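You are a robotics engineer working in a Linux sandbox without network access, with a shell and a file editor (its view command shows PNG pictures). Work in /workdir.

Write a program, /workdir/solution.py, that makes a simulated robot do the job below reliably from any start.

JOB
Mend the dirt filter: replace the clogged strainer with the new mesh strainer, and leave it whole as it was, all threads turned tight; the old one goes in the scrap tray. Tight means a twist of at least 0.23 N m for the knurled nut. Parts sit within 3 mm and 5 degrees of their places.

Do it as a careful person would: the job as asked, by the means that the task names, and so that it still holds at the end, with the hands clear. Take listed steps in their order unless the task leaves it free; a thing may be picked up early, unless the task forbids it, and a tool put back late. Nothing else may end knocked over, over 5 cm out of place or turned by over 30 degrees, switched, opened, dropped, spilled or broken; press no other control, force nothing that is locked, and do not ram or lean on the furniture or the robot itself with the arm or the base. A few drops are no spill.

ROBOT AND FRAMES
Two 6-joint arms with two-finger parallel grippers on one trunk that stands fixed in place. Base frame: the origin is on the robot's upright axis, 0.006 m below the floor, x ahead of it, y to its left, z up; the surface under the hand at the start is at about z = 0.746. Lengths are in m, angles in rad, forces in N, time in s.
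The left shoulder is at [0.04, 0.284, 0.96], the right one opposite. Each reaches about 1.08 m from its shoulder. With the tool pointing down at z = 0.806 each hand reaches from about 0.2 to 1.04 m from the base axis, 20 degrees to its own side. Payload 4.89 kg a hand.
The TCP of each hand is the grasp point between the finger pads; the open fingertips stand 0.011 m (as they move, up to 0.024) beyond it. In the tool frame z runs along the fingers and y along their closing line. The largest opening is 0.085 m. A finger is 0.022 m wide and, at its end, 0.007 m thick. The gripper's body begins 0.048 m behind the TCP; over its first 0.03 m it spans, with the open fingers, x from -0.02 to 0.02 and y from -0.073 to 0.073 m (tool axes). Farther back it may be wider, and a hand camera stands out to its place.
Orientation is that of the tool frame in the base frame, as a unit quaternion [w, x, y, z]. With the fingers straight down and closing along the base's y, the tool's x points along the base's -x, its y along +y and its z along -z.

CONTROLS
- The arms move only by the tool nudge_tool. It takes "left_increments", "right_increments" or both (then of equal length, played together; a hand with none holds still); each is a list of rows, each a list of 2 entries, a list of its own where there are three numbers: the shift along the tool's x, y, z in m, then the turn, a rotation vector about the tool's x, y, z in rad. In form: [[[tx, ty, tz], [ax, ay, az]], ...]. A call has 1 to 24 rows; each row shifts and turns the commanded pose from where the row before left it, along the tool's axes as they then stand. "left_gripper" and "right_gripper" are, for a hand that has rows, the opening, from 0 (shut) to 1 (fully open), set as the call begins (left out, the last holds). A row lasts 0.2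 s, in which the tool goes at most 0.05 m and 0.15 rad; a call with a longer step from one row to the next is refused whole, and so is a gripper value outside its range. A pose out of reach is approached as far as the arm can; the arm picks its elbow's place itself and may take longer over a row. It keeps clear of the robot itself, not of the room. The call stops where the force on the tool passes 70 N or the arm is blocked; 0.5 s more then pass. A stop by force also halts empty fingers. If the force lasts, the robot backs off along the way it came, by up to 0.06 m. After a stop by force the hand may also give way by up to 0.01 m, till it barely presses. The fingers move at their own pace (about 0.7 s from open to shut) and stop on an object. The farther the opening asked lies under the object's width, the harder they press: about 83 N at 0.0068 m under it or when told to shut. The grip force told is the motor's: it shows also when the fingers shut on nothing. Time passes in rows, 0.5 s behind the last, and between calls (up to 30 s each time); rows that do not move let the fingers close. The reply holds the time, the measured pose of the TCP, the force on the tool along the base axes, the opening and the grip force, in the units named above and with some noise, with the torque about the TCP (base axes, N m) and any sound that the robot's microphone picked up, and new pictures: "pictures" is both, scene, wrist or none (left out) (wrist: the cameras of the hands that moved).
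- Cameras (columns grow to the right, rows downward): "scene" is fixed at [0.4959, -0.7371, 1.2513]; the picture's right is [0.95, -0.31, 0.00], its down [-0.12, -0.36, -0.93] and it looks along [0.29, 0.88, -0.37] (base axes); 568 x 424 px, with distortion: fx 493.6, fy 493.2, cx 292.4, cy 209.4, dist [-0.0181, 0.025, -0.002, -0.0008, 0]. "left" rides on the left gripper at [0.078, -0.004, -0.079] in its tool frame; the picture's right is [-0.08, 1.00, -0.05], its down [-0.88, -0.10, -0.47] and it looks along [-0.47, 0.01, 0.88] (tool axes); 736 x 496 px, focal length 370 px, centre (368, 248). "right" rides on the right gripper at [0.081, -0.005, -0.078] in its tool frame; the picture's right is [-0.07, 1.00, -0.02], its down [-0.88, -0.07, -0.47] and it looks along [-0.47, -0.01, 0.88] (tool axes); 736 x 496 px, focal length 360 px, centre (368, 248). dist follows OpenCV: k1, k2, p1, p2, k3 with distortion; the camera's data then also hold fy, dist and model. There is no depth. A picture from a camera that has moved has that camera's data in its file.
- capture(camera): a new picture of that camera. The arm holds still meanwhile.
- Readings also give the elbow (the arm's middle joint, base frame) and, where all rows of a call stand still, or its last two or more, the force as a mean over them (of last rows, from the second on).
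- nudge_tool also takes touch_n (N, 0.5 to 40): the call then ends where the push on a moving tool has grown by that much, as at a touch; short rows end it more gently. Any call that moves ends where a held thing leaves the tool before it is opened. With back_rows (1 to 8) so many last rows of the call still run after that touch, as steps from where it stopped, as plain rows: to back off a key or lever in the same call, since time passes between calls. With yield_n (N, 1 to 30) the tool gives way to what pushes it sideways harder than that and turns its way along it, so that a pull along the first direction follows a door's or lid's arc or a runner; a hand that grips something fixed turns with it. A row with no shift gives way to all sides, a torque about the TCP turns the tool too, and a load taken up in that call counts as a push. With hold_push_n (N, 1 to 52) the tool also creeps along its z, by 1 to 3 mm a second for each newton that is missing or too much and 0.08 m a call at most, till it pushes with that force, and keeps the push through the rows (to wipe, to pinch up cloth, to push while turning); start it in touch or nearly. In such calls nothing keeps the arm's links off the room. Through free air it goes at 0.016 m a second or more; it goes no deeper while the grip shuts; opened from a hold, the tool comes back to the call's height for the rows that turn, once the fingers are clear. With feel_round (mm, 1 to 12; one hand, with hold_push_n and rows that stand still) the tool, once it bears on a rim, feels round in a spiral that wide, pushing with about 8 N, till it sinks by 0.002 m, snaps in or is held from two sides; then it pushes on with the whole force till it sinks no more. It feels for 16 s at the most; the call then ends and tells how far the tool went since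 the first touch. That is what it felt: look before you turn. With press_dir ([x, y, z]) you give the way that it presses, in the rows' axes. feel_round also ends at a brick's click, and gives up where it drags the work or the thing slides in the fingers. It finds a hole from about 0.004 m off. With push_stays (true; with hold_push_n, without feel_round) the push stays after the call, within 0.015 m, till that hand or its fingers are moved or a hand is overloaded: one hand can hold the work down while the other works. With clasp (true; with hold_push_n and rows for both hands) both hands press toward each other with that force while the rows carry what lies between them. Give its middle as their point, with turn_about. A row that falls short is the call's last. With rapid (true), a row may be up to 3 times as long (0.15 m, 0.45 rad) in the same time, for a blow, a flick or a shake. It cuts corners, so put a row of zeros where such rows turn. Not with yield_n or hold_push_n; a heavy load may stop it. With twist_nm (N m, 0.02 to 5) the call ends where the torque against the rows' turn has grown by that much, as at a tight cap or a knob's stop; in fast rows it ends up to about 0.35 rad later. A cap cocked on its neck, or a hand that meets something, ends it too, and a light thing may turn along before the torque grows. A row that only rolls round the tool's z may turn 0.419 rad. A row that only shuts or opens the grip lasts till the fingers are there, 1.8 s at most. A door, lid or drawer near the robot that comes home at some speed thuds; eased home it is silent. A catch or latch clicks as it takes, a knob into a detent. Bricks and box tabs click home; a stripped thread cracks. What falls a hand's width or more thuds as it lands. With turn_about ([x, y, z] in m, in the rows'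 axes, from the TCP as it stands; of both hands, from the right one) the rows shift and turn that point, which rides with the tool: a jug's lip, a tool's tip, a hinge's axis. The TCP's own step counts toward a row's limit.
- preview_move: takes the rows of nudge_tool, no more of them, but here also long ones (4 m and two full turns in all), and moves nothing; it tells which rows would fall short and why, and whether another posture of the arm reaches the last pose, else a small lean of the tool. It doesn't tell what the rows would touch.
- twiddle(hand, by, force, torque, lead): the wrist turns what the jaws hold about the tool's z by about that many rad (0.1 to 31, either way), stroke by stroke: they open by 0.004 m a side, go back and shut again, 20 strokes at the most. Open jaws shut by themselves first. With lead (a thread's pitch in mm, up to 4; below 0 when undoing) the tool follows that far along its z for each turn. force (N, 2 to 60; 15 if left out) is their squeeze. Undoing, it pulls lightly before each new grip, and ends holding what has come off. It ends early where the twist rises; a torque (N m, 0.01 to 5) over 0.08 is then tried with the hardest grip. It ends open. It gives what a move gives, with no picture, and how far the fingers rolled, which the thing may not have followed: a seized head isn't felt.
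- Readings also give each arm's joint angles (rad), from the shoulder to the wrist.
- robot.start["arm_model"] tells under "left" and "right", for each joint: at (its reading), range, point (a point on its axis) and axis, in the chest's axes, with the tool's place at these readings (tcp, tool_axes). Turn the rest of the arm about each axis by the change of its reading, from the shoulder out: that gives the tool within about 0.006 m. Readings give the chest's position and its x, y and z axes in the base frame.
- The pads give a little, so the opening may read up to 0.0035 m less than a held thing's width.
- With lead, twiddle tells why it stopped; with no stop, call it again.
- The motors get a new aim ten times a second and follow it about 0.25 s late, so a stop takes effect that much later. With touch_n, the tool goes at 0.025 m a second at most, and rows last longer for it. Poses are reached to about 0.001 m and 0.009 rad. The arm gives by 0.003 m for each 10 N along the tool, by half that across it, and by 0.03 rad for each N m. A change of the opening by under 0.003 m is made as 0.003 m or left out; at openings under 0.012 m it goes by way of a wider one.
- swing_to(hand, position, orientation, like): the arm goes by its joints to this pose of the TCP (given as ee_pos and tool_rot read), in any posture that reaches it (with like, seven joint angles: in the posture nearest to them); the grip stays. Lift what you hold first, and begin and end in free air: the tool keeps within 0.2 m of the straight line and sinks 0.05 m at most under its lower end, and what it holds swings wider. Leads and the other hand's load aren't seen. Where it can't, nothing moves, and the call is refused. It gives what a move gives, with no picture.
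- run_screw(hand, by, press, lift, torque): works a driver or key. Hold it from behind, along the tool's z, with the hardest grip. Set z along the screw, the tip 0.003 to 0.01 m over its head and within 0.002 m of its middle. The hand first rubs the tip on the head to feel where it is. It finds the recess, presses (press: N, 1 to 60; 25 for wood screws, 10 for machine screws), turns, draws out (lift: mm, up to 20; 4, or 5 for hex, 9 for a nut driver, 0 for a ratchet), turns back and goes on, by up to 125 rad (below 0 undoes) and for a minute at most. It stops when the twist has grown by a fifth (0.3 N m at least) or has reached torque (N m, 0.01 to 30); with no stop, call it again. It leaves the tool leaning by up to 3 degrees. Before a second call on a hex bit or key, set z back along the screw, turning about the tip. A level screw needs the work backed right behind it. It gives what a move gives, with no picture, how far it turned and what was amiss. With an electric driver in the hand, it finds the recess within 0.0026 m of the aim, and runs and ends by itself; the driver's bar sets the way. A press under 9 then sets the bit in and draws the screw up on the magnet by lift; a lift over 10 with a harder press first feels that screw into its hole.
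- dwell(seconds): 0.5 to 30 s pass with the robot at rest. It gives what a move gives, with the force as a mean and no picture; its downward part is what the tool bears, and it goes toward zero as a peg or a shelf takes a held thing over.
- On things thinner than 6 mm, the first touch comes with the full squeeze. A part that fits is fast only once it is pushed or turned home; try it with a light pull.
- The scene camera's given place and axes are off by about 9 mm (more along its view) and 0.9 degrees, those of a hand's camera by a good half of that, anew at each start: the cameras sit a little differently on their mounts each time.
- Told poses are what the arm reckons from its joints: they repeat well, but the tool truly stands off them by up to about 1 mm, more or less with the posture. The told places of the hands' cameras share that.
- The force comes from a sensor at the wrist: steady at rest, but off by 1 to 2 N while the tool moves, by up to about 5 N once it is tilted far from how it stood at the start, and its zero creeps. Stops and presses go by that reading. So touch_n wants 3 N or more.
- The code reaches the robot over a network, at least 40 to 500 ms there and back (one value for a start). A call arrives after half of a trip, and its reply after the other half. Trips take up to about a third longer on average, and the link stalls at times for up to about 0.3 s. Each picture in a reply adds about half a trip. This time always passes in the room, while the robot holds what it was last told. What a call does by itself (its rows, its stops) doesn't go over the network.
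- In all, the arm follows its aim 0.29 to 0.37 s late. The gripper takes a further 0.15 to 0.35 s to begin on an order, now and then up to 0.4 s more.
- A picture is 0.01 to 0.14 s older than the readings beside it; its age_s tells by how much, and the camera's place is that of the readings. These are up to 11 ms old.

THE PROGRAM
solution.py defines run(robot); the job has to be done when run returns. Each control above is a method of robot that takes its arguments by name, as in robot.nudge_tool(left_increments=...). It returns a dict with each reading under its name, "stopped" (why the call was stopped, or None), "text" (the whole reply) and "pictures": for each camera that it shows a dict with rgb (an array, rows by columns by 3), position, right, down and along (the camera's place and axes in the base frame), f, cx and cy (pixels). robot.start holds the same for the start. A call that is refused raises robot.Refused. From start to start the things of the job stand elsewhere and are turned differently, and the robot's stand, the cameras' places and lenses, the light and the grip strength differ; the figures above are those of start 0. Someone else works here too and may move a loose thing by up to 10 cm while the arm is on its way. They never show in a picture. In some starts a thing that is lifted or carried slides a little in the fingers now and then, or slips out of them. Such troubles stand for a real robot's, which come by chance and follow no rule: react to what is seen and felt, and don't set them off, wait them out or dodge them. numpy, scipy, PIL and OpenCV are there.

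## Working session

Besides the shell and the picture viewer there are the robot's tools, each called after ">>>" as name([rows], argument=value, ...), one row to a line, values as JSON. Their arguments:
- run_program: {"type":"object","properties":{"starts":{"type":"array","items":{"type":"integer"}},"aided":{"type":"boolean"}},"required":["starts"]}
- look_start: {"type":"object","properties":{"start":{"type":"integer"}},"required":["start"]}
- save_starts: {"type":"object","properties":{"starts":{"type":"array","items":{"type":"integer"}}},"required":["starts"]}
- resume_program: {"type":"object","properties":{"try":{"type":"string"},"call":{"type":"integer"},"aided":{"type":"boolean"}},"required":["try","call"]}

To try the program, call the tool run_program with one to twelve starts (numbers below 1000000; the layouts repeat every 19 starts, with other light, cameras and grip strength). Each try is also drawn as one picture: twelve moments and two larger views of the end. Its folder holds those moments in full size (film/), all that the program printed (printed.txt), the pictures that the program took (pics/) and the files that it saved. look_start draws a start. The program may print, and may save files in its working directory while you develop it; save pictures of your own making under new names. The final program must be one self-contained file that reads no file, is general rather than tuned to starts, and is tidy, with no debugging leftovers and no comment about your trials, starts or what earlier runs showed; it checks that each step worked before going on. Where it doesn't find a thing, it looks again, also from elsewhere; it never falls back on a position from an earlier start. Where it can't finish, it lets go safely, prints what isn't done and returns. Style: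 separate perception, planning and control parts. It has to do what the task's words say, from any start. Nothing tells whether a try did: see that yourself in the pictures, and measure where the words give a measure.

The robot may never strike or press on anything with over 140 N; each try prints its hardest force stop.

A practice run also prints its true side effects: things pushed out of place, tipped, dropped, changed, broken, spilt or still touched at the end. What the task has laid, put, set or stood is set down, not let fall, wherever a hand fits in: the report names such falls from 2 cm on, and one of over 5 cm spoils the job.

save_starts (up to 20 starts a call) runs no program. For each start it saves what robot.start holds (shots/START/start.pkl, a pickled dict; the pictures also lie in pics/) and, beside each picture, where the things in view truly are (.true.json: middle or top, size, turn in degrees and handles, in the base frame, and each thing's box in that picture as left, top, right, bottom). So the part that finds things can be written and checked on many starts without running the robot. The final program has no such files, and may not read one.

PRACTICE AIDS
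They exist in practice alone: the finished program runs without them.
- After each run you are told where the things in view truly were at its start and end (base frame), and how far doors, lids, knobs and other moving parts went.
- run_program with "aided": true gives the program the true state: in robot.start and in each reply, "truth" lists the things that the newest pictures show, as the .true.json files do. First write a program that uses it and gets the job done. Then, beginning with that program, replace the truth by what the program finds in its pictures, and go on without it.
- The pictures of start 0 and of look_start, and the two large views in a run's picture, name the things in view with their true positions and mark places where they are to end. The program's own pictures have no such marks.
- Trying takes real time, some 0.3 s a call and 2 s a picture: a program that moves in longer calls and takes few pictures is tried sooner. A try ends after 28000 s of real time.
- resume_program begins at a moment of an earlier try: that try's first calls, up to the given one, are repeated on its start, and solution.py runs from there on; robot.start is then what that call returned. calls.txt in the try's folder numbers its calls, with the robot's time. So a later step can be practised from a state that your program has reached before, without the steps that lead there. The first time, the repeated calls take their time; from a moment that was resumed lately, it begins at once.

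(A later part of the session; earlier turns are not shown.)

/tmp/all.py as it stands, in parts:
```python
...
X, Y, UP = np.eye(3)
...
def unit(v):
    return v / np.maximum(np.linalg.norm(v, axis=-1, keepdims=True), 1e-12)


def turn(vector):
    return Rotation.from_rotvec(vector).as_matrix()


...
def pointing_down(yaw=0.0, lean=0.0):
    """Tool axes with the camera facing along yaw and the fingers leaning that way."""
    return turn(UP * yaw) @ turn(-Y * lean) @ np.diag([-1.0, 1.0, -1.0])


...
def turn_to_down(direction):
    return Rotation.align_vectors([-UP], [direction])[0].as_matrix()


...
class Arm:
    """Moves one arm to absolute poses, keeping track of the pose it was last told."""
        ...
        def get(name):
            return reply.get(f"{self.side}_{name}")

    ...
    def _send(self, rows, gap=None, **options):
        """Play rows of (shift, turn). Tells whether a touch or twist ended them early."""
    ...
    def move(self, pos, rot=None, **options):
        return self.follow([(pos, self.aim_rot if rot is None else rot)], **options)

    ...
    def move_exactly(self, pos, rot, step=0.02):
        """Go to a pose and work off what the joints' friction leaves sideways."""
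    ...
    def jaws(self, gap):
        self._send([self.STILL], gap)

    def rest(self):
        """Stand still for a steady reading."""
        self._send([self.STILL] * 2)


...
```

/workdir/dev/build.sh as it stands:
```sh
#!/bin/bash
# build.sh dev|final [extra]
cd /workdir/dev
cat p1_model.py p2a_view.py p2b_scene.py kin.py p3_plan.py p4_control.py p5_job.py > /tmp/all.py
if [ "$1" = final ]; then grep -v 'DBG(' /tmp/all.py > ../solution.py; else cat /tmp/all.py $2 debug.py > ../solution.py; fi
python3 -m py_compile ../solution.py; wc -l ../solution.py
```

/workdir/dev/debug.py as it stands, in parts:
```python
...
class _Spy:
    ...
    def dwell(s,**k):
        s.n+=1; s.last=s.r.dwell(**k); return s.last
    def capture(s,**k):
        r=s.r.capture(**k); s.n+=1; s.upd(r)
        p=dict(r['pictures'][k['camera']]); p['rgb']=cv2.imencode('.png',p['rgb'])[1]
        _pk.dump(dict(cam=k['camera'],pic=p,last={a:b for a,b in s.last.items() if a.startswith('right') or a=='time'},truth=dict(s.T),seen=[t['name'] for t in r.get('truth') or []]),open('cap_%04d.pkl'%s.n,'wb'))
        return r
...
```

>>> resume_program(try="018_start22", call=142, aided=true)

```text
start 22: the program ran to its end; ended at 334 s after 30 calls; force stops 0; side effects: df magnet is still touched; picture: runs/019_start22/film.png
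truly, at the start (base frame, m): mesh strainer middle [0.503, -0.126, 0.764], turned -178.0 degrees; filter bowl middle [0.661, -0.082, 0.817], turned -94.0 degrees; magnet ring middle [0.661, -0.082, 0.864], turned -94.0 degrees; knurled nut middle [0.661, -0.082, 0.88], turned -98.0 degrees; scrap tray top [0.675, 0.118, 0.739], turned -93.0 degrees; scrap tray middle [0.675, 0.118, 0.751], turned -93.0 degrees
truly, at the end (base frame, m): mesh strainer middle [0.503, -0.126, 0.764], turned -178.0 degrees; filter bowl middle [0.661, -0.082, 0.83], turned -93.0 degrees; magnet ring middle [0.661, -0.082, 0.877], turned -93.0 degrees; knurled nut middle [0.782, -0.082, 0.743], turned 65.0 degrees; clogged strainer middle [0.661, -0.082, 0.806], turned -94.0 degrees; scrap tray top [0.675, 0.118, 0.739], turned -93.0 degrees; scrap tray middle [0.675, 0.118, 0.751], turned -93.0 degrees; leaflet middle [0.952, -0.211, 0.865], turned -95.0 degrees
grip [ 0.661  -0.0822  0.882 ] [0.04 0.22 0.36] -0.01 0.0396 25.4 [([0.661, -0.082, 0.864], -93.0, 0), ([0.661, -0.082, 0.817], -93.0, 0)]
0.8829 [0.16 0.17 0.48] None
0.8829 [0.19 0.19 0.41] None
0.8832 [0.29 0.11 0.36] None
0.8841 [0.   0.13 0.26] None
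0.8846 [-0.16  0.22 -1.13] None
0.885 [-0.13 -0.08 -1.57] None
0.8856 [ 0.01  0.09 -1.58] None
0.8864 [-0.01  0.16 -1.38] None
up [ 0.6612 -0.0821  0.8938] [-0.3 -0.2 -2. ] -0.01 0.0396 24.8 [([0.661, -0.082, 0.876], -93.0, 0), ([0.661, -0.082, 0.829], -93.0, 0)]
twist [ 0.6611 -0.0821  0.8942] [ 0.1  0.  -1.2] -0.01 0.0396 24.9 [([0.661, -0.082, 0.876], -122.0, 0), ([0.661, -0.082, 0.829], -122.0, 0)]
down [ 0.6613 -0.0822  0.8815] [-1.05 -0.65  5.45] -0.02 0.0396 25.0 [([0.661, -0.082, 0.864], -121.0, 0), ([0.661, -0.082, 0.817], -121.0, 0)]
twist [ 0.6613 -0.0823  0.8814] [0.2 0.1 4.6] -0.03 0.0396 24.3 [([0.661, -0.082, 0.864], -93.0, 0), ([0.661, -0.082, 0.817], -93.0, 0)]
up [ 0.6614 -0.0825  0.8941] [ 0.2  0.  -1.8] 0.0 0.0396 24.0 [([0.661, -0.082, 0.877], -93.0, 0), ([0.661, -0.082, 0.83], -93.0, 0)]
```

```bash
cd /workdir/dev; cat > x_e.py <<'E'

def st(tag,arm,names=('magnet ring','filter bowl')):
    SPY.capture(camera='right')
    print(tag,arm.pos,arm.force,arm.torque,arm.squeeze,[(SPY.T[n]['centre'][2],SPY.T[n]['yaw'],SPY.T[n]['tilt']) for n in names if n in SPY.T],SPY.last.get('heard') or '')
def run(robot):
    arm=Arm(robot,'right'); p,r=arm.pos+0.001*UP,arm.rot; z=p[2]
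    def test(tag):
        arm.move(p+0.012*UP,r,step=0.004); st(tag+' UP',arm); arm.move(p,r,step=0.004)
    arm.jaws(0.0); test('hard')
    arm.jaws(0.034)
    arm.move(p+0.02*UP,r); st('jerk',arm); arm.move(p,r,step=0.004)
    for d in (0.002,0.004):
        arm.move(p+d*r[:,1],r); st('side',arm); arm.move(p,r); test('side')
    for a in (0.04,0.08):
        c=p-0.024*UP; T=turn(r[:,0]*a)
        arm.move(c+T@(p-c)+0.003*UP,T@r); st('tilt',arm); arm.move(p+0.006*UP,r); test('tilt')
E
./build.sh dev x_e.py
```

```text
1834 ../solution.py
```

>>> resume_program(try="018_start22", call=142, aided=true)

```text
start 22: the program ran to its end; ended at 338 s after 32 calls; force stops 0; side effects: df magnet is still touched; picture: runs/020_start22/film.png
truly, at the start (base frame, m): mesh strainer middle [0.503, -0.126, 0.764], turned -178.0 degrees; filter bowl middle [0.661, -0.082, 0.817], turned -94.0 degrees; magnet ring middle [0.661, -0.082, 0.864], turned -94.0 degrees; knurled nut middle [0.661, -0.082, 0.88], turned -98.0 degrees; scrap tray top [0.675, 0.118, 0.739], turned -93.0 degrees; scrap tray middle [0.675, 0.118, 0.751], turned -93.0 degrees
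truly, at the end (base frame, m): mesh strainer middle [0.503, -0.126, 0.764], turned -178.0 degrees; filter bowl middle [0.66, -0.079, 0.823], turned -88.0 degrees; magnet ring middle [0.661, -0.082, 0.871], turned -88.0 degrees; knurled nut middle [0.782, -0.082, 0.743], turned 65.0 degrees; scrap tray top [0.675, 0.118, 0.739], turned -93.0 degrees; scrap tray middle [0.675, 0.118, 0.751], turned -93.0 degrees; leaflet middle [0.952, -0.211, 0.865], turned -95.0 degrees
hard UP [ 0.6613 -0.0821  0.8953] [-0.2  0.3 -1.9] [-0.03 -0.05 -0.02] 63.7 [(0.877, -93.0, 0), (0.83, -93.0, 0)] 
jerk [ 0.6612 -0.0824  0.9032] [ 0.4 -0.1 -1.8] [0.02 0.03 0.  ] 35.0 [(0.885, -93.0, 0), (0.838, -93.0, 0)] 
side [ 0.6611 -0.0817  0.8833] [ 2.4 -3.  -1. ] [-0.01 -0.1  -0.01] 34.5 [(0.865, -93.0, 0), (0.818, -93.0, 0)] 
side UP [ 0.6613 -0.0817  0.895 ] [ 0.2  0.  -1.4] [ 0.01  0.01 -0.02] 34.8 [(0.877, -93.0, 0), (0.83, -93.0, 0)] 
side [ 0.6612 -0.0818  0.8835] [ 1.5 -8.4 -0.3] [-0.13 -0.02  0.01] 34.7 [(0.866, -93.0, 0), (0.819, -93.0, 0)] 
side UP [ 0.6607 -0.0826  0.8952] [ 0.1  0.3 -2.3] [-0.02  0.   -0.01] 34.5 [(0.877, -93.0, 0), (0.83, -93.0, 0)] 
tilt [ 0.6611 -0.0814  0.8865] [-0.9  0.7 -1.9] [ 0.02 -0.01 -0.03] 34.8 [(0.869, -93.0, 2), (0.822, -93.0, 1)] 
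tilt UP [ 0.6613 -0.0818  0.8955] [ 0.1 -0.2 -2. ] [ 0.   -0.02  0.  ] 33.7 [(0.877, -93.0, 0), (0.83, -93.0, 2)] 
tilt [ 0.6612 -0.0807  0.8894] [-0.6 -1.7  6.4] [ 0.11  0.04 -0.01] 34.3 [(0.872, -92.0, 3), (0.823, -92.0, 2)] 
tilt UP [ 0.6611 -0.0824  0.894 ] [ 0.6 -0.2 -1.5] [ 0.02 -0.02  0.  ] 32.1 [(0.875, -88.0, 3), (0.827, -88.0, 4)]
```

```bash
cd /workdir/dev; cat > x_e.py <<'E'

def st(tag,arm,names=('magnet ring','filter bowl')):
    SPY.capture(camera='right')
    print(tag,arm.pos,arm.force,arm.torque,arm.squeeze,[(SPY.T[n]['centre'][2],SPY.T[n]['yaw'],SPY.T[n]['tilt']) for n in names if n in SPY.T],SPY.last.get('heard') or '')
def run(robot):
    arm=Arm(robot,'right'); left=Arm(robot,'left'); p=arm.pos+0.001*UP; z=p[2]
    r=pointing_down(np.pi-0.75); arm.move_exactly(p,r)
    lr=pointing_down(-0.75,1.0); g=np.array([0.6614,-0.0824,0.822])-0.004*lr[:,2]
    left.move(g-0.12*lr[:,2]+0.05*UP,lr); left.move(g-0.08*lr[:,2],lr,gap=0.075); print(left.move(g,lr,step=0.005,touch_n=6),left.pos,g)
    SPY.capture(camera='scene')
    left.jaws(0.049); arm.jaws(0.034); st('held',arm)
    for rep in range(2):
        out=[]
        for k in range(22):
            arm._send([(np.array([0,0,-0.0004]),np.zeros(3))]+[arm.STILL]*3); out.append((round((arm.pos[2]-z)*1000,1),round(arm.force[2],1),SPY.last.get('heard') or ''))
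        print(' '.join('%s:%s%s'%o for o in out)); st('up',arm); out=[]
        if rep: break
        for k in range(24):
            arm._send([(np.array([0,0,0.0004]),np.zeros(3))]+[arm.STILL]*3); out.append((round((arm.pos[2]-z)*1000,1),round(arm.force[2],1),SPY.last.get('heard') or ''))
        print(' '.join('%s:%s%s'%o for o in out))
E
./build.sh dev x_e.py
```

```text
1838 ../solution.py
```

>>> resume_program(try="018_start22", call=142, aided=true)

```text
start 22: the program ran to its end; ended at 434 s after 78 calls; force stops 0; side effects: df bowl is still touched; df magnet is still touched; picture: runs/021_start22/film.png
truly, at the start (base frame, m): mesh strainer middle [0.503, -0.126, 0.764], turned -178.0 degrees; filter bowl middle [0.661, -0.082, 0.817], turned -94.0 degrees; magnet ring middle [0.661, -0.082, 0.864], turned -94.0 degrees; knurled nut middle [0.661, -0.082, 0.88], turned -98.0 degrees; scrap tray top [0.675, 0.118, 0.739], turned -93.0 degrees; scrap tray middle [0.675, 0.118, 0.751], turned -93.0 degrees
truly, at the end (base frame, m): mesh strainer middle [0.503, -0.126, 0.764], turned -178.0 degrees; filter bowl middle [0.662, -0.082, 0.818], turned -96.0 degrees; magnet ring middle [0.662, -0.082, 0.873], turned -92.0 degrees; knurled nut middle [0.782, -0.082, 0.743], turned 65.0 degrees; scrap tray top [0.675, 0.118, 0.739], turned -93.0 degrees; scrap tray middle [0.675, 0.118, 0.751], turned -93.0 degrees; leaflet middle [0.952, -0.211, 0.865], turned -95.0 degrees
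False [ 0.6594 -0.08    0.825 ] [ 0.6589 -0.0801  0.8242]
held [ 0.6609 -0.0821  0.8836] [ 0.05  0.13 -0.04] [ 0.02 -0.03  0.  ] 31.9 [(0.864, -93.0, 0), (0.817, -93.0, 0)] 
1.0:-0.3 1.0:-0.3 1.5:-0.5 2.3:-0.4 2.3:-0.4 3.1:-1.3 3.1:-1.3 3.8:-1.5 3.8:-1.5 4.4:-1.4 4.4:-1.5 5.1:-1.6 5.8:-1.5 5.7:-1.5 6.6:-1.7 6.6:-1.7 7.3:-1.5 7.3:-1.5 8.0:-1.8 8.7:-1.8 8.7:-1.8 9.4:-1.7
up [ 0.661  -0.0823  0.8924] [-0.08  0.1  -1.68] [ 0.01 -0.06 -0.02] 32.3 [(0.873, -93.0, 0), (0.817, -94.0, 0)] 
9.1:-1.7 8.9:-1.7 8.6:-1.7 8.0:-1.8 7.7:-1.8 7.2:-1.7 6.7:-1.8 6.4:-1.7 6.1:-1.7 5.6:-1.7 5.3:-1.7 5.0:-1.7 4.5:-1.8 3.3:-1.4 3.3:-1.4 3.3:-1.4 3.0:-1.4 1.8:-1.3 1.8:-1.3 1.8:-1.3 0.4:-0.8 0.4:-0.9 0.4:-0.9 0.0:0.4
0.0:-0.0 0.7:-1.1 0.7:-1.2 0.7:-1.1 1.7:-1.1 2.2:-1.3 2.2:-1.3 2.8:-1.2 2.8:-1.2 3.7:-1.4 3.7:-1.5 4.3:-1.4 5.0:-1.3 4.9:-1.3 5.9:-1.4 5.8:-1.4 6.4:-1.6 6.3:-1.6 7.1:-1.4 7.1:-1.5 7.8:-1.5 8.3:-1.4
up [ 0.6612 -0.0818  0.8913] [ 0.36  0.55 -1.44] [-0.04  0.05 -0.01] 31.5 [(0.873, -92.0, 1), (0.818, -96.0, 0)]
```

```bash
cd /workdir/dev; cat > x_e.py <<'E'

def st(tag,arm,names):
    SPY.capture(camera='right')
    print(tag,arm.pos,arm.force,arm.torque,arm.squeeze,[(SPY.T[n]['centre'][2],SPY.T[n]['yaw'],SPY.T[n]['tilt']) for n in names if n in SPY.T],SPY.last.get('heard') or '')
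def run(robot):
    arm=Arm(robot,'right'); p,r=arm.pos+0.0005*UP,arm.rot; z=p[2]
    ring=arm.gap>0.05
    names=('magnet ring','filter bowl') if ring else ('swirl insert','clogged strainer')
    r=turn_to_down(r[:,2])@r; arm.move_exactly(p,r)
    arm.jaws(0.032 if ring else 0.019)
    for a in (0,0.025,0.045,0.065):
        c=p-0.02*UP; T=turn(r[:,0]*a); q=c+T@(p-c)+0.02*a*UP
        arm.move(q,T@r); st('tilt %.3f'%a,arm,names)
        arm.move(q+0.004*UP,step=0.001); st('  4',arm,names)
        arm.move(q+0.012*UP,r,step=0.002); st('  12',arm,names)
        arm.move(p,r,step=0.002,touch_n=6)
E
./build.sh dev x_e.py
```

```text
1834 ../solution.py
```

>>> resume_program(try="018_start22", call=142, aided=true)

```text
start 22: the program ran to its end; ended at 339 s after 30 calls; force stops 0; side effects: df magnet is still touched; picture: runs/022_start22/film.png
truly, at the start (base frame, m): mesh strainer middle [0.503, -0.126, 0.764], turned -178.0 degrees; filter bowl middle [0.661, -0.082, 0.817], turned -94.0 degrees; magnet ring middle [0.661, -0.082, 0.864], turned -94.0 degrees; knurled nut middle [0.661, -0.082, 0.88], turned -98.0 degrees; scrap tray top [0.675, 0.118, 0.739], turned -93.0 degrees; scrap tray middle [0.675, 0.118, 0.751], turned -93.0 degrees
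truly, at the end (base frame, m): mesh strainer middle [0.503, -0.126, 0.764], turned -178.0 degrees; filter bowl middle [0.661, -0.082, 0.821], turned -93.0 degrees; magnet ring middle [0.661, -0.082, 0.868], turned -93.0 degrees; knurled nut middle [0.782, -0.082, 0.743], turned 65.0 degrees; scrap tray top [0.675, 0.118, 0.739], turned -93.0 degrees; scrap tray middle [0.675, 0.118, 0.751], turned -93.0 degrees; leaflet middle [0.952, -0.211, 0.865], turned -95.0 degrees
tilt 0.000 [ 0.661  -0.0821  0.8833] [-0.14 -0.07 -0.08] [0.06 0.02 0.01] 51.7 [(0.864, -93.0, 0), (0.817, -93.0, 0)] 
  4 [ 0.6609 -0.0823  0.8865] [ 0.2  0.  -1.5] [0.02 0.01 0.  ] 51.2 [(0.867, -93.0, 0), (0.821, -93.0, 0)] 
  12 [ 0.6611 -0.0823  0.8946] [ 0.4  0.  -1.7] [0.02 0.04 0.01] 51.6 [(0.875, -93.0, 0), (0.828, -93.0, 0)] 
tilt 0.025 [ 0.6608 -0.0816  0.8836] [ 0.1  1.7 -1.3] [ 0.09 -0.01 -0.02] 51.8 [(0.865, -93.0, 1), (0.818, -93.0, 1)] 
  4 [ 0.6611 -0.0812  0.8873] [ 0.2  0.5 -1.4] [-0.07  0.02  0.  ] 51.9 [(0.868, -93.0, 1), (0.821, -93.0, 1)] 
  12 [ 0.6608 -0.0818  0.8948] [ 0.  -0.6 -2. ] [ 0.08 -0.05 -0.01] 51.5 [(0.876, -93.0, 0), (0.829, -93.0, 0)] 
tilt 0.045 [ 0.661  -0.0811  0.8836] [-0.7  0.1 -0.5] [ 0.39  0.13 -0.06] 50.9 [(0.865, -93.0, 1), (0.818, -93.0, 1)] 
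  4 [ 0.6608 -0.0809  0.8876] [ 0.2  0.  -1.8] [0.02 0.01 0.  ] 50.9 [(0.868, -93.0, 2), (0.821, -93.0, 1)] 
  12 [ 0.661  -0.0822  0.8948] [ 2.4 -3.2 -3.4] [-0.1  -0.06 -0.01] 51.4 [(0.876, -93.0, 1), (0.828, -93.0, 5)] 
tilt 0.065 [ 0.6605 -0.0808  0.884 ] [ 0.8 -1.7  0.7] [ 0.02 -0.02 -0.01] 51.4 [(0.865, -93.0, 3), (0.818, -93.0, 1)] 
  4 [ 0.6606 -0.0812  0.8879] [-0.1  0.2 -1.8] [-0.03 -0.02  0.  ] 51.0 [(0.869, -93.0, 3), (0.821, -93.0, 1)] 
  12 [ 0.6612 -0.082   0.8948] [ 1.5 -4.  -3.4] [-0.1  -0.07 -0.01] 51.6 [(0.876, -93.0, 0), (0.828, -93.0, 5)]
```

>>> resume_program(try="017_start21", call=478, aided=true)

```text
start 21: the program ran to its end; ended at 1499 s after 31 calls; force stops 2, the hardest at 116 N; side effects: df swirl is still touched; picture: runs/023_start21/film.png
truly, at the start (base frame, m): mesh strainer middle [0.515, -0.237, 0.782], turned -13.0 degrees; filter bowl middle [0.633, -0.093, 0.841], turned -95.0 degrees; magnet ring middle [0.633, -0.093, 0.893], turned -95.0 degrees; knurled nut middle [0.633, -0.093, 0.909], turned -95.0 degrees; scrap tray top [0.628, 0.135, 0.754], turned -92.0 degrees
truly, at the end (base frame, m): mesh strainer middle [0.515, -0.237, 0.782], turned -13.0 degrees; swirl insert middle [0.633, -0.093, 0.867], turned -95.0 degrees; filter bowl middle [0.463, -0.026, 0.78], turned -103.0 degrees; magnet ring middle [0.787, -0.064, 0.757], turned -110.0 degrees; knurled nut middle [0.423, 0.039, 0.758], turned -82.0 degrees; clogged strainer middle [0.633, -0.093, 0.828], turned -95.0 degrees; scrap tray top [0.627, 0.136, 0.754], turned -93.0 degrees; scrap tray middle [0.627, 0.136, 0.766], turned -93.0 degrees; leaflet middle [0.96, -0.116, 0.885], turned -87.0 degrees
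tilt 0.000 [ 0.6327 -0.093   0.8936] [ 1.7 -0.7 -0.3] [ 0.09  0.26 -0.03] 89.1 [(0.867, -95.0, 0), (0.828, -95.0, 0)] 
  4 [ 0.6328 -0.0929  0.8977] [ 1.4 -0.6 -0.3] [ 0.07  0.22 -0.04] 88.9 [(0.87, -95.0, 0), (0.828, -95.0, 0)] 
  12 [ 0.6328 -0.0929  0.9051] [ 1.9 -0.6 -1.2] [ 0.07  0.3  -0.04] 89.0 [(0.878, -95.0, 0), (0.828, -95.0, 0)] 
tilt 0.025 [ 0.6326 -0.0926  0.894 ] [ 1.9 -0.6 -0.2] [ 0.06  0.29 -0.02] 88.9 [(0.867, -95.0, 1), (0.828, -95.0, 0)] 
  4 [ 0.6324 -0.0926  0.8979] [ 1.6 -0.3 -0.7] [ 0.03  0.24 -0.03] 89.0 [(0.871, -95.0, 1), (0.828, -95.0, 0)] 
  12 [ 0.6321 -0.0927  0.9059] [ 1.  -0.4 -0.3] [ 0.05  0.15 -0.03] 89.1 [(0.879, -95.0, 0), (0.828, -95.0, 0)] 
tilt 0.045 [ 0.6321 -0.0924  0.8948] [ 1.3 -0.4 -0.2] [ 0.12  0.2  -0.04] 89.6 [(0.868, -95.0, 2), (0.828, -94.0, 0)] 
  4 [ 0.6317 -0.0923  0.898 ] [ 1.1 -0.1 -0.6] [ 0.01  0.21 -0.03] 88.4 [(0.871, -95.0, 2), (0.828, -94.0, 0)] 
  12 [ 0.6324 -0.0921  0.9057] [ 1.6 -1.2 -0.9] [ 0.11  0.26 -0.04] 88.7 [(0.879, -95.0, 0), (0.828, -94.0, 0)] 
tilt 0.065 [ 0.6322 -0.0916  0.8947] [ 0.8  0.1 -0.7] [ 0.07  0.21 -0.04] 88.1 [(0.868, -95.0, 3), (0.828, -95.0, 0)] 
  4 [ 0.6322 -0.0916  0.8985] [ 1.4 -0.5  0.1] [ 0.07  0.25 -0.03] 88.7 [(0.871, -95.0, 3), (0.828, -95.0, 0)] 
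  12 [ 0.6326 -0.0921  0.9067] [ 1.3 -0.9 -0.7] [ 0.12  0.2  -0.03] 89.2 [(0.88, -95.0, 0), (0.828, -95.0, 0)]
```

```bash
cd /workdir/dev; cat > x_e.py <<'E'

def st(tag,arm,names=('swirl insert','clogged strainer')):
    arm.rest(); SPY.capture(camera='right')
    print(tag,arm.pos,arm.force,arm.squeeze,[(SPY.T[n]['centre'][2],SPY.T[n]['yaw'],SPY.T[n]['tilt']) for n in names if n in SPY.T],SPY.last.get('heard') or '')
def run(robot):
    arm=Arm(robot,'right'); p,r=arm.pos,arm.rot; z=p[2]; print(r[:,2])
    st('start',arm)
    for d in (0.003,0.008,0.02):
        arm.move(p+d*UP,step=0.012); st('up',arm)
    arm.move(p); st('down',arm); arm.jaws(0.04); arm.move(p+0.001*UP,turn_to_down(r[:,2])@r); arm.jaws(0.0226); st('regrip',arm)
    arm.move(p+0.012*UP); st('up',arm)
    arm.move(p-0.004*UP,step=0.002); st('press',arm)
    arm.move(p+0.012*UP); st('up',arm)
    arm.move(p-0.004*UP,step=0.002); st('press',arm)
    arm.move(p+0.04*UP,step=0.02); st('up',arm)
E
./build.sh dev x_e.py
```

```text
1833 ../solution.py
```

>>> resume_program(try="017_start21", call=480, aided=true)

```text
start 21: the program ran to its end; ended at 1500 s after 34 calls; force stops 0; side effects: df swirl is still touched; picture: runs/024_start21/film.png
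truly, at the start (base frame, m): mesh strainer middle [0.515, -0.237, 0.782], turned -13.0 degrees; filter bowl middle [0.633, -0.093, 0.841], turned -95.0 degrees; magnet ring middle [0.633, -0.093, 0.893], turned -95.0 degrees; knurled nut middle [0.633, -0.093, 0.909], turned -95.0 degrees; scrap tray top [0.628, 0.135, 0.754], turned -92.0 degrees
truly, at the end (base frame, m): mesh strainer middle [0.515, -0.237, 0.782], turned -13.0 degrees; swirl insert middle [0.633, -0.092, 0.904], turned -95.0 degrees; filter bowl middle [0.463, -0.026, 0.78], turned -103.0 degrees; magnet ring middle [0.787, -0.064, 0.757], turned -110.0 degrees; knurled nut middle [0.423, 0.039, 0.758], turned -82.0 degrees; clogged strainer middle [0.633, -0.092, 0.866], turned -99.0 degrees; scrap tray top [0.627, 0.136, 0.754], turned -93.0 degrees; scrap tray middle [0.627, 0.136, 0.766], turned -93.0 degrees; leaflet middle [0.96, -0.116, 0.885], turned -87.0 degrees
[ 0.0252  0.0341 -0.9991]
start [ 0.6325 -0.0932  0.8927] [ 1.68 -0.17  0.12] 27.0 [(0.867, -95.0, 0), (0.828, -98.0, 0)] 
up [ 0.6326 -0.0933  0.8953] [ 1.58 -0.72 -1.4 ] 26.6 [(0.87, -95.0, 0), (0.831, -98.0, 0)] 
up [ 0.6326 -0.0931  0.901 ] [ 1.25 -0.82 -1.29] 26.4 [(0.875, -95.0, 0), (0.837, -98.0, 0)] 
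up [ 0.6328 -0.0932  0.9124] [ 1.78 -0.29 -0.93] 27.0 [(0.887, -95.0, 0), (0.848, -98.0, 0)] 
down [ 0.6329 -0.0931  0.8929] [ 1.64 -0.43 -0.39] 26.4 [(0.867, -95.0, 0), (0.829, -98.0, 0)] 
regrip [ 0.6323 -0.0935  0.8939] [ 1.16 -0.7  -0.17] 33.3 [(0.867, -95.0, 0), (0.828, -99.0, 0)] 
up [ 0.6325 -0.093   0.9047] [ 1.01 -0.27 -0.88] 33.2 [(0.878, -95.0, 0), (0.839, -99.0, 0)] 
press [ 0.6323 -0.0928  0.8936] [-0.88 -1.59 10.25] 33.1 [(0.866, -95.0, 0), (0.828, -99.0, 0)] 
up [ 0.6322 -0.0927  0.9041] [ 0.83 -0.48 -0.8 ] 33.3 [(0.877, -95.0, 0), (0.839, -99.0, 0)] 
press [ 0.6325 -0.0928  0.8935] [-0.96 -2.15 13.2 ] 33.6 [(0.866, -95.0, 0), (0.828, -99.0, 0)] 
up [ 0.6325 -0.0928  0.9312] [-1.11 -1.93 -2.29] 32.9 [(0.904, -95.0, 0), (0.866, -99.0, 0)]
```

```bash
cd /workdir/dev; cat > x_e.py <<'E'

def st(tag,arm,names=('swirl insert','clogged strainer')):
    arm.rest(); SPY.capture(camera='right')
    print(tag,arm.pos,arm.force,arm.torque,arm.squeeze,[(SPY.T[n]['centre'],SPY.T[n]['yaw'],SPY.T[n]['tilt']) for n in names if n in SPY.T],SPY.last.get('heard') or '')
def creep(arm,d,n):
    out=[]; p=arm.pos
    for k in range(n):
        arm._send([(arm.aim_rot.T@d,np.zeros(3))]+[arm.STILL]*3); out.append((round((arm.pos-p)@unit(d)*1000,1),round(arm.force@unit(d),1),SPY.last.get('heard') or ''))
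    print(' '.join('%s:%s%s'%o for o in out))
def run(robot):
    arm=Arm(robot,'right'); p,r=arm.pos,arm.rot; z=p[2]
    st('start',arm)
    if arm.squeeze>40:
        creep(arm,UP*0.0002,20); st('up',arm)
        arm.move(p-0.004*UP,step=0.002); st('press',arm); arm.move(p); arm.jaws(0.04); robot.dwell(seconds=5); arm.jaws(0.023)
        creep(arm,UP*0.0002,20); st('up',arm)
    else:
        arm.jaws(0.04); r=turn_to_down(r[:,2])@r; arm.move(p,r); arm.jaws(0.02)
        arm.move(p+0.066*UP,step=0.01); st('high',arm)
        arm.move(arm.aim+0.009*r[:,1],step=0.002); st('side',arm)
        for k in range(4): creep(arm,r[:,1]*0.0005,4); st('side',arm)
E
./build.sh dev x_e.py
```

```text
1839 ../solution.py
```

>>> resume_program(try="018_start21", call=236, aided=true)

```text
start 21: the program ran to its end; ended at 521 s after 53 calls; force stops 0; side effects: df swirl is still touched; picture: runs/025_start21/film.png
truly, at the start (base frame, m): mesh strainer middle [0.515, -0.237, 0.782], turned -13.0 degrees; filter bowl middle [0.633, -0.093, 0.841], turned -95.0 degrees; magnet ring middle [0.633, -0.093, 0.893], turned -95.0 degrees; knurled nut middle [0.633, -0.093, 0.909], turned -95.0 degrees; scrap tray top [0.628, 0.135, 0.754], turned -92.0 degrees
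truly, at the end (base frame, m): mesh strainer middle [0.515, -0.237, 0.782], turned -13.0 degrees; swirl insert middle [0.632, -0.093, 0.87], turned -95.0 degrees; filter bowl middle [0.671, -0.263, 0.794], turned -94.0 degrees; magnet ring middle [0.762, -0.102, 0.757], turned -79.0 degrees; knurled nut middle [0.508, -0.092, 0.758], turned -12.0 degrees; clogged strainer middle [0.633, -0.093, 0.828], turned -94.0 degrees; scrap tray top [0.628, 0.135, 0.754], turned -92.0 degrees; scrap tray middle [0.628, 0.135, 0.766], turned -92.0 degrees; leaflet middle [0.96, -0.116, 0.885], turned -87.0 degrees
start [ 0.6322 -0.0925  0.8921] [ 0.23 -0.42  0.48] [ 0.06  0.04 -0.02] 53.4 [([0.632, -0.093, 0.867], -95.0, 0), ([0.633, -0.093, 0.828], -95.0, 0)] 
0.0:0.5 0.0:0.4 0.9:0.2 0.9:0.2 0.9:0.2 0.9:0.2 0.9:0.2 1.8:0.1 1.8:0.1 1.8:0.0 1.8:0.0 1.8:-0.0 2.7:-0.5 2.7:-0.5 2.7:-0.4 2.7:-0.5 3.7:-0.3 3.6:-0.2 3.7:-0.2 3.6:-0.2
up [ 0.632  -0.0926  0.8957] [ 0.03 -0.04 -0.25] [ 0.01  0.02 -0.01] 53.3 [([0.632, -0.093, 0.87], -95.0, 0), ([0.633, -0.093, 0.828], -94.0, 0)] 
press [ 0.6326 -0.0924  0.8918] [ 0.09 -1.02  8.33] [ 0.1   0.21 -0.03] 53.5 [([0.633, -0.092, 0.867], -95.0, 0), ([0.633, -0.093, 0.828], -94.0, 0)] 
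0.0:0.0 0.0:0.0 0.0:0.0 0.0:0.0 1.0:-0.1 1.0:-0.1 1.0:-0.1 1.0:-0.1 1.0:-0.1 2.1:-0.0 2.1:0.0 2.1:0.0 2.1:-0.0 2.1:-0.0 2.8:-0.4 2.8:-0.4 2.8:-0.4 2.8:-0.4 2.8:-0.4 3.9:-0.5
up [ 0.6322 -0.0924  0.8958] [ 0.32 -0.43 -0.46] [ 0.04  0.04 -0.03] 25.4 [([0.632, -0.093, 0.87], -95.0, 0), ([0.633, -0.093, 0.828], -94.0, 0)]
```

>>> resume_program(try="017_start21", call=480, aided=true)

```text
start 21: the program ran to its end; ended at 1512 s after 35 calls; force stops 0; side effects: df swirl is still touched; picture: runs/026_start21/film.png
truly, at the start (base frame, m): mesh strainer middle [0.515, -0.237, 0.782], turned -13.0 degrees; filter bowl middle [0.633, -0.093, 0.841], turned -95.0 degrees; magnet ring middle [0.633, -0.093, 0.893], turned -95.0 degrees; knurled nut middle [0.633, -0.093, 0.909], turned -95.0 degrees; scrap tray top [0.628, 0.135, 0.754], turned -92.0 degrees
truly, at the end (base frame, m): mesh strainer middle [0.515, -0.237, 0.782], turned -13.0 degrees; swirl insert middle [0.628, -0.077, 0.933], turned -95.0 degrees; filter bowl middle [0.463, -0.026, 0.78], turned -103.0 degrees; magnet ring middle [0.787, -0.064, 0.757], turned -110.0 degrees; knurled nut middle [0.423, 0.039, 0.758], turned -82.0 degrees; clogged strainer middle [0.633, -0.093, 0.828], turned -126.0 degrees; scrap tray top [0.627, 0.136, 0.754], turned -93.0 degrees; scrap tray middle [0.627, 0.136, 0.766], turned -93.0 degrees; leaflet middle [0.96, -0.116, 0.885], turned -87.0 degrees
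start [ 0.6325 -0.0932  0.8927] [ 1.68 -0.17  0.12] [ 0.    0.22 -0.01] 27.0 [([0.633, -0.093, 0.867], -95.0, 0), ([0.632, -0.093, 0.828], -98.0, 0)] 
high [ 0.6327 -0.093   0.9586] [ 1.2  -0.14 -1.1 ] [ 0.05  0.16 -0.04] 55.4 [([0.633, -0.093, 0.933], -95.0, 0), ([0.632, -0.093, 0.894], -98.0, 0)] 
side [ 0.6305 -0.0844  0.9584] [ 1.38 -1.07 -0.88] [ 0.15  0.21 -0.03] 54.7 [([0.631, -0.084, 0.933], -95.0, 0), ([0.63, -0.084, 0.894], -98.0, 0)] 
0.0:-1.5 0.9:-1.4 0.9:-1.4 2.3:-1.1
side [ 0.6296 -0.0823  0.9581] [ 1.29 -0.81 -0.95] [ 0.12  0.21 -0.03] 54.2 [([0.63, -0.082, 0.932], -95.0, 0), ([0.629, -0.082, 0.894], -98.0, 0)] 
0.0:-1.1 0.7:-1.7 0.9:-2.4 1.4:-3.1
side [ 0.6291 -0.081   0.9585] [ 1.89 -2.78 -0.8 ] [ 0.05  0.28 -0.02] 55.2 [([0.629, -0.081, 0.933], -95.0, 0), ([0.629, -0.082, 0.894], -98.0, 1)] 
0.0:-3.1 1.3:-1.0 1.3:-0.7 2.2:-0.5
side [ 0.6285 -0.0789  0.9584] [ 1.11 -0.2  -0.91] [-0.01  0.14 -0.03] 54.5 [([0.629, -0.079, 0.933], -95.0, 0), ([0.633, -0.093, 0.828], -126.0, 0)] 
0.0:-0.6 1.6:-0.9 1.5:-1.0 2.6:-1.1
side [ 0.6277 -0.0764  0.9585] [ 1.39 -0.73 -0.57] [ 0.06  0.21 -0.03] 55.4 [([0.628, -0.077, 0.933], -95.0, 0), ([0.633, -0.093, 0.828], -126.0, 0)]
```

```bash
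cd /workdir/dev; cat > x_e.py <<'E'

def st(tag,arm,names):
    arm.rest(); SPY.capture(camera='right'); SPY.capture(camera='scene')
    print(tag,arm.pos,arm.force,arm.torque,[(SPY.T[n]['centre'],SPY.T[n]['tilt']) for n in names if n in SPY.T],SPY.last.get('heard') or '')
def run(robot):
    arm=Arm(robot,'right'); p,r=arm.pos+0.0005*UP,arm.rot
    ring=arm.gap>0.05
    names=('magnet ring','filter bowl') if ring else ('swirl insert','clogged strainer')
    if not ring: arm.jaws(0.04)
    r=turn_to_down(r[:,2])@r; arm.move_exactly(p,r)
    arm.jaws(0.032 if ring else 0.019)
    arm.move(p+0.125*UP,step=0.012)
    q=p+([0.0,-0.15,0] if ring else [0.03,-0.14,0]); arm.move(q+0.125*UP,step=0.02)
    arm.move(q-0.03*UP,step=0.02); arm.move(q-0.06*UP,step=0.002,touch_n=5); q=arm.pos; st('rest',arm,names)
    for a in (0.08,0.14,0.2):
        c=q-(0.024 if ring else 0.032)*UP+(0.02 if ring else 0.019)*r[:,1]; T=turn(r[:,0]*a)
        arm.move(q-0.004*UP)
        arm.move(c+T@(q-c)-0.004*UP,T@r); st('tilt %.3f'%a,arm,names)
        arm.move(q-0.002*UP,r); 
        arm.move(q+0.012*UP,r,step=0.004); st('  12',arm,names)
        arm.move(q,r,step=0.003)
E
./build.sh dev x_e.py
```

```text
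1839 ../solution.py
```

>>> resume_program(try="018_start22", call=142, aided=true)

```text
start 22: the program ran to its end; ended at 352 s after 42 calls; force stops 0; side effects: df magnet is still touched; picture: runs/027_start22/film.png
truly, at the start (base frame, m): mesh strainer middle [0.503, -0.126, 0.764], turned -178.0 degrees; filter bowl middle [0.661, -0.082, 0.817], turned -94.0 degrees; magnet ring middle [0.661, -0.082, 0.864], turned -94.0 degrees; knurled nut middle [0.661, -0.082, 0.88], turned -98.0 degrees; scrap tray top [0.675, 0.118, 0.739], turned -93.0 degrees; scrap tray middle [0.675, 0.118, 0.751], turned -93.0 degrees
truly, at the end (base frame, m): mesh strainer middle [0.503, -0.126, 0.764], turned -178.0 degrees; swirl insert middle [0.661, -0.082, 0.84], turned -94.0 degrees; filter bowl middle [0.66, -0.232, 0.775], turned -92.0 degrees; magnet ring middle [0.66, -0.233, 0.822], turned -92.0 degrees; knurled nut middle [0.782, -0.082, 0.743], turned 65.0 degrees; clogged strainer middle [0.661, -0.082, 0.806], turned -94.0 degrees; scrap tray top [0.675, 0.118, 0.739], turned -93.0 degrees; leaflet middle [0.952, -0.211, 0.865], turned -95.0 degrees; scrap tray middle [0.675, 0.118, 0.751], turned -93.0 degrees
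rest [ 0.6609 -0.2327  0.841 ] [ 0.04 -0.14 -0.25] [-0.01  0.    0.  ] [([0.661, -0.233, 0.822], 0), ([0.661, -0.233, 0.775], 0)] 
tilt 0.080 [ 0.6607 -0.2306  0.8423] [-0.82  0.97  8.15] [ 0.28 -0.03 -0.01] [([0.661, -0.232, 0.823], 3), ([0.662, -0.234, 0.777], 3)] 
  12 [ 0.6605 -0.2331  0.8518] [ 0.12 -0.14 -1.72] [ 0.08  0.05 -0.02] [([0.66, -0.233, 0.833], 1), ([0.66, -0.232, 0.786], 1)] 
tilt 0.140 [ 0.6598 -0.2293  0.8433] [0.17 0.28 8.81] [0.15 0.07 0.  ] [([0.66, -0.232, 0.825], 7), ([0.662, -0.237, 0.778], 7)] 
  12 [ 0.6603 -0.2327  0.8517] [ 0.2   0.16 -2.23] [-0.02  0.03 -0.01] [([0.66, -0.233, 0.833], 1), ([0.66, -0.232, 0.786], 1)] 
tilt 0.200 [ 0.6591 -0.2269  0.8433] [-0.52  0.77  7.32] [ 0.09  0.11 -0.02] [([0.66, -0.23, 0.825], 10), ([0.663, -0.238, 0.779], 10)] 
  12 [ 0.6603 -0.2331  0.8521] [ 0.21 -0.08 -1.79] [ 0.04  0.03 -0.01] [([0.66, -0.233, 0.833], 1), ([0.66, -0.232, 0.787], 1)]
```

>>> resume_program(try="017_start21", call=480, aided=true)

```text
start 21: the program ran to its end; ended at 1516 s after 44 calls; force stops 0; side effects: df swirl is still touched; picture: runs/028_start21/film.png
truly, at the start (base frame, m): mesh strainer middle [0.515, -0.237, 0.782], turned -13.0 degrees; filter bowl middle [0.633, -0.093, 0.841], turned -95.0 degrees; magnet ring middle [0.633, -0.093, 0.893], turned -95.0 degrees; knurled nut middle [0.633, -0.093, 0.909], turned -95.0 degrees; scrap tray top [0.628, 0.135, 0.754], turned -92.0 degrees
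truly, at the end (base frame, m): mesh strainer middle [0.515, -0.237, 0.782], turned -13.0 degrees; swirl insert middle [0.664, -0.233, 0.82], turned -95.0 degrees; filter bowl middle [0.463, -0.026, 0.78], turned -103.0 degrees; magnet ring middle [0.787, -0.064, 0.757], turned -110.0 degrees; knurled nut middle [0.423, 0.039, 0.758], turned -82.0 degrees; clogged strainer middle [0.663, -0.233, 0.782], turned -98.0 degrees; scrap tray top [0.627, 0.136, 0.754], turned -93.0 degrees; leaflet middle [0.96, -0.116, 0.885], turned -87.0 degrees; scrap tray middle [0.627, 0.136, 0.766], turned -93.0 degrees
rest [ 0.663  -0.2331  0.8468] [ 1.9  -0.81  0.35] [ 0.06  0.28 -0.02] [([0.663, -0.233, 0.82], 0), ([0.662, -0.233, 0.782], 0)] 
tilt 0.080 [ 0.6628 -0.2299  0.8478] [ 1.06 -0.68  6.38] [ 0.25  0.24 -0.03] [([0.664, -0.232, 0.821], 4), ([0.663, -0.233, 0.782], 1)] 
  12 [ 0.663  -0.233   0.8578] [ 1.07 -0.73 -0.99] [ 0.07  0.2  -0.03] [([0.663, -0.233, 0.831], 1), ([0.662, -0.232, 0.793], 0)] 
tilt 0.140 [ 0.6623 -0.2287  0.8487] [ 1.16 -0.61  8.78] [ 0.2   0.25 -0.06] [([0.664, -0.232, 0.822], 7), ([0.663, -0.233, 0.782], 0)] 
  12 [ 0.6636 -0.2329  0.8579] [ 1.11 -0.61 -1.31] [ 0.06  0.19 -0.03] [([0.664, -0.233, 0.831], 1), ([0.663, -0.233, 0.793], 0)] 
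tilt 0.200 [ 0.6617 -0.2264  0.8498] [ 1.01 -0.04  8.92] [ 0.14  0.19 -0.06] [([0.663, -0.231, 0.823], 11), ([0.663, -0.233, 0.782], 0)] 
  12 [ 0.6632 -0.233   0.8582] [ 1.78 -0.53 -1.24] [ 0.06  0.28 -0.04] [([0.664, -0.233, 0.831], 0), ([0.663, -0.233, 0.793], 0)]
```

```bash
cd /workdir/dev; cat > x_e.py <<'E'

def st(tag,arm,names):
    SPY.capture(camera='right'); SPY.capture(camera='scene')
    print(tag,arm.force,arm.torque,[(SPY.T[n]['centre'][2],SPY.T[n]['tilt']) for n in names if n in SPY.T],SPY.last.get('heard') or '')
def run(robot):
    arm=Arm(robot,'right'); p,r=arm.pos+0.0005*UP,arm.rot
    ring=arm.gap>0.05
    names=('magnet ring','filter bowl') if ring else ('swirl insert','clogged strainer')
    if not ring: arm.jaws(0.04)
    r=turn_to_down(r[:,2])@r; arm.move_exactly(p,r)
    arm.jaws(0.032 if ring else 0.019)
    q=p+0.005*UP; arm.move(q); st('up',arm,names)
    c=q-(0.018 if ring else 0.026)*UP
    for a in (0.04,-0.04,0.04,-0.04,0.06,-0.06,0.06,-0.06,0):
        T=turn(r[:,0]*a)
        arm.move(c+T@(q-c),T@r); st('tilt %.3f'%a,arm,names)
    arm.move(p+0.014*UP,r,step=0.004); st('  12',arm,names)
E
./build.sh dev x_e.py
```

```text
1835 ../solution.py
```

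>>> resume_program(try="018_start22", call=142, aided=true)

```text
start 22: the program ran to its end; ended at 328 s after 35 calls; force stops 0; side effects: df magnet is still touched; picture: runs/029_start22/film.png
truly, at the start (base frame, m): mesh strainer middle [0.503, -0.126, 0.764], turned -178.0 degrees; filter bowl middle [0.661, -0.082, 0.817], turned -94.0 degrees; magnet ring middle [0.661, -0.082, 0.864], turned -94.0 degrees; knurled nut middle [0.661, -0.082, 0.88], turned -98.0 degrees; scrap tray top [0.675, 0.118, 0.739], turned -93.0 degrees; scrap tray middle [0.675, 0.118, 0.751], turned -93.0 degrees
truly, at the end (base frame, m): mesh strainer middle [0.503, -0.126, 0.764], turned -178.0 degrees; filter bowl middle [0.661, -0.082, 0.829], turned -87.0 degrees; magnet ring middle [0.662, -0.082, 0.877], turned -87.0 degrees; knurled nut middle [0.782, -0.082, 0.743], turned 65.0 degrees; clogged strainer middle [0.661, -0.082, 0.806], turned -94.0 degrees; scrap tray top [0.675, 0.118, 0.739], turned -93.0 degrees; scrap tray middle [0.675, 0.118, 0.751], turned -93.0 degrees; leaflet middle [0.952, -0.211, 0.865], turned -95.0 degrees
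up [ 0.5 -0.1 -1.7] [0.03 0.06 0.  ] [(0.868, 0), (0.822, 0)] 
tilt 0.040 [-0.9  1.9 -1.3] [ 0.2  -0.01 -0.02] [(0.869, 2), (0.822, 1)] 
tilt -0.040 [ 0.7 -1.4 -1. ] [-0.05 -0.02 -0.01] [(0.869, 1), (0.822, 1)] 
tilt 0.040 [-0.5  0.1  0.1] [ 0.16 -0.02  0.  ] [(0.869, 2), (0.822, 2)] 
tilt -0.040 [ 0.7 -2.3 -2.1] [-0.38 -0.23 -0.04] [(0.868, 1), (0.821, 1)] 
tilt 0.060 [ 0.2 -1.1 -1.7] [ 0.04 -0.02  0.01] [(0.868, 2), (0.821, 1)] 
tilt -0.060 [ 0.7 -1.2 -3.3] [-0.53 -0.22 -0.05] [(0.869, 2), (0.821, 0)] 
tilt 0.060 [-1.  -0.3 -1.1] [ 0.28  0.11 -0.04] [(0.867, 2), (0.82, 1)] 
tilt -0.060 [ 1.6 -0.8 -1. ] [-0.35 -0.18 -0.03] [(0.867, 2), (0.82, 0)] 
tilt 0.000 [ 0.5 -0.4 -3.3] [0.29 0.08 0.  ] [(0.868, 1), (0.821, 1)] 
  12 [ 0.  -0.3 -1.7] [ 0.05 -0.01 -0.02] [(0.877, 1), (0.829, 0)]
```

>>> resume_program(try="017_start21", call=480, aided=true)

```text
start 21: the program ran to its end; ended at 1490 s after 37 calls; force stops 0; side effects: df swirl is still touched; picture: runs/030_start21/film.png
truly, at the start (base frame, m): mesh strainer middle [0.515, -0.237, 0.782], turned -13.0 degrees; filter bowl middle [0.633, -0.093, 0.841], turned -95.0 degrees; magnet ring middle [0.633, -0.093, 0.893], turned -95.0 degrees; knurled nut middle [0.633, -0.093, 0.909], turned -95.0 degrees; scrap tray top [0.628, 0.135, 0.754], turned -92.0 degrees
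truly, at the end (base frame, m): mesh strainer middle [0.515, -0.237, 0.782], turned -13.0 degrees; swirl insert middle [0.633, -0.093, 0.88], turned -95.0 degrees; filter bowl middle [0.463, -0.026, 0.78], turned -103.0 degrees; magnet ring middle [0.787, -0.064, 0.757], turned -110.0 degrees; knurled nut middle [0.423, 0.039, 0.758], turned -82.0 degrees; clogged strainer middle [0.633, -0.093, 0.828], turned -98.0 degrees; scrap tray top [0.627, 0.136, 0.754], turned -93.0 degrees; scrap tray middle [0.627, 0.136, 0.766], turned -93.0 degrees; leaflet middle [0.96, -0.116, 0.885], turned -87.0 degrees
up [ 1.2 -0.7 -1.6] [ 0.08  0.19 -0.04] [(0.871, 0), (0.833, 0)] 
tilt 0.040 [ 2.1 -0.7 -1.5] [ 0.14  0.29 -0.04] [(0.872, 2), (0.833, 1)] 
tilt -0.040 [ 0.9  0.5 -0.7] [ 0.05  0.18 -0.02] [(0.872, 3), (0.828, 0)] 
tilt 0.040 [ 0.7 -0.3 -0.6] [ 0.06  0.24 -0.03] [(0.872, 2), (0.828, 0)] 
tilt -0.040 [ 1.3 -0.6 -0.6] [ 0.07  0.21 -0.02] [(0.872, 3), (0.828, 0)] 
tilt 0.060 [ 1.5 -0.4  0. ] [ 0.05  0.23 -0.04] [(0.872, 3), (0.828, 0)] 
tilt -0.060 [ 1.7 -0.2 -1. ] [0.04 0.28 0.  ] [(0.871, 4), (0.828, 0)] 
tilt 0.060 [ 1.4 -0.8 -0.4] [ 0.09  0.22 -0.04] [(0.871, 3), (0.828, 0)] 
tilt -0.060 [ 1.4  0.4 -1. ] [ 0.    0.23 -0.01] [(0.871, 4), (0.828, 0)] 
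tilt 0.000 [ 1.6 -0.6 -0.7] [ 0.08  0.24 -0.02] [(0.871, 0), (0.828, 0)] 
  12 [ 1.8 -0.8 -0.8] [ 0.1   0.26 -0.03] [(0.88, 0), (0.828, 0)]
```

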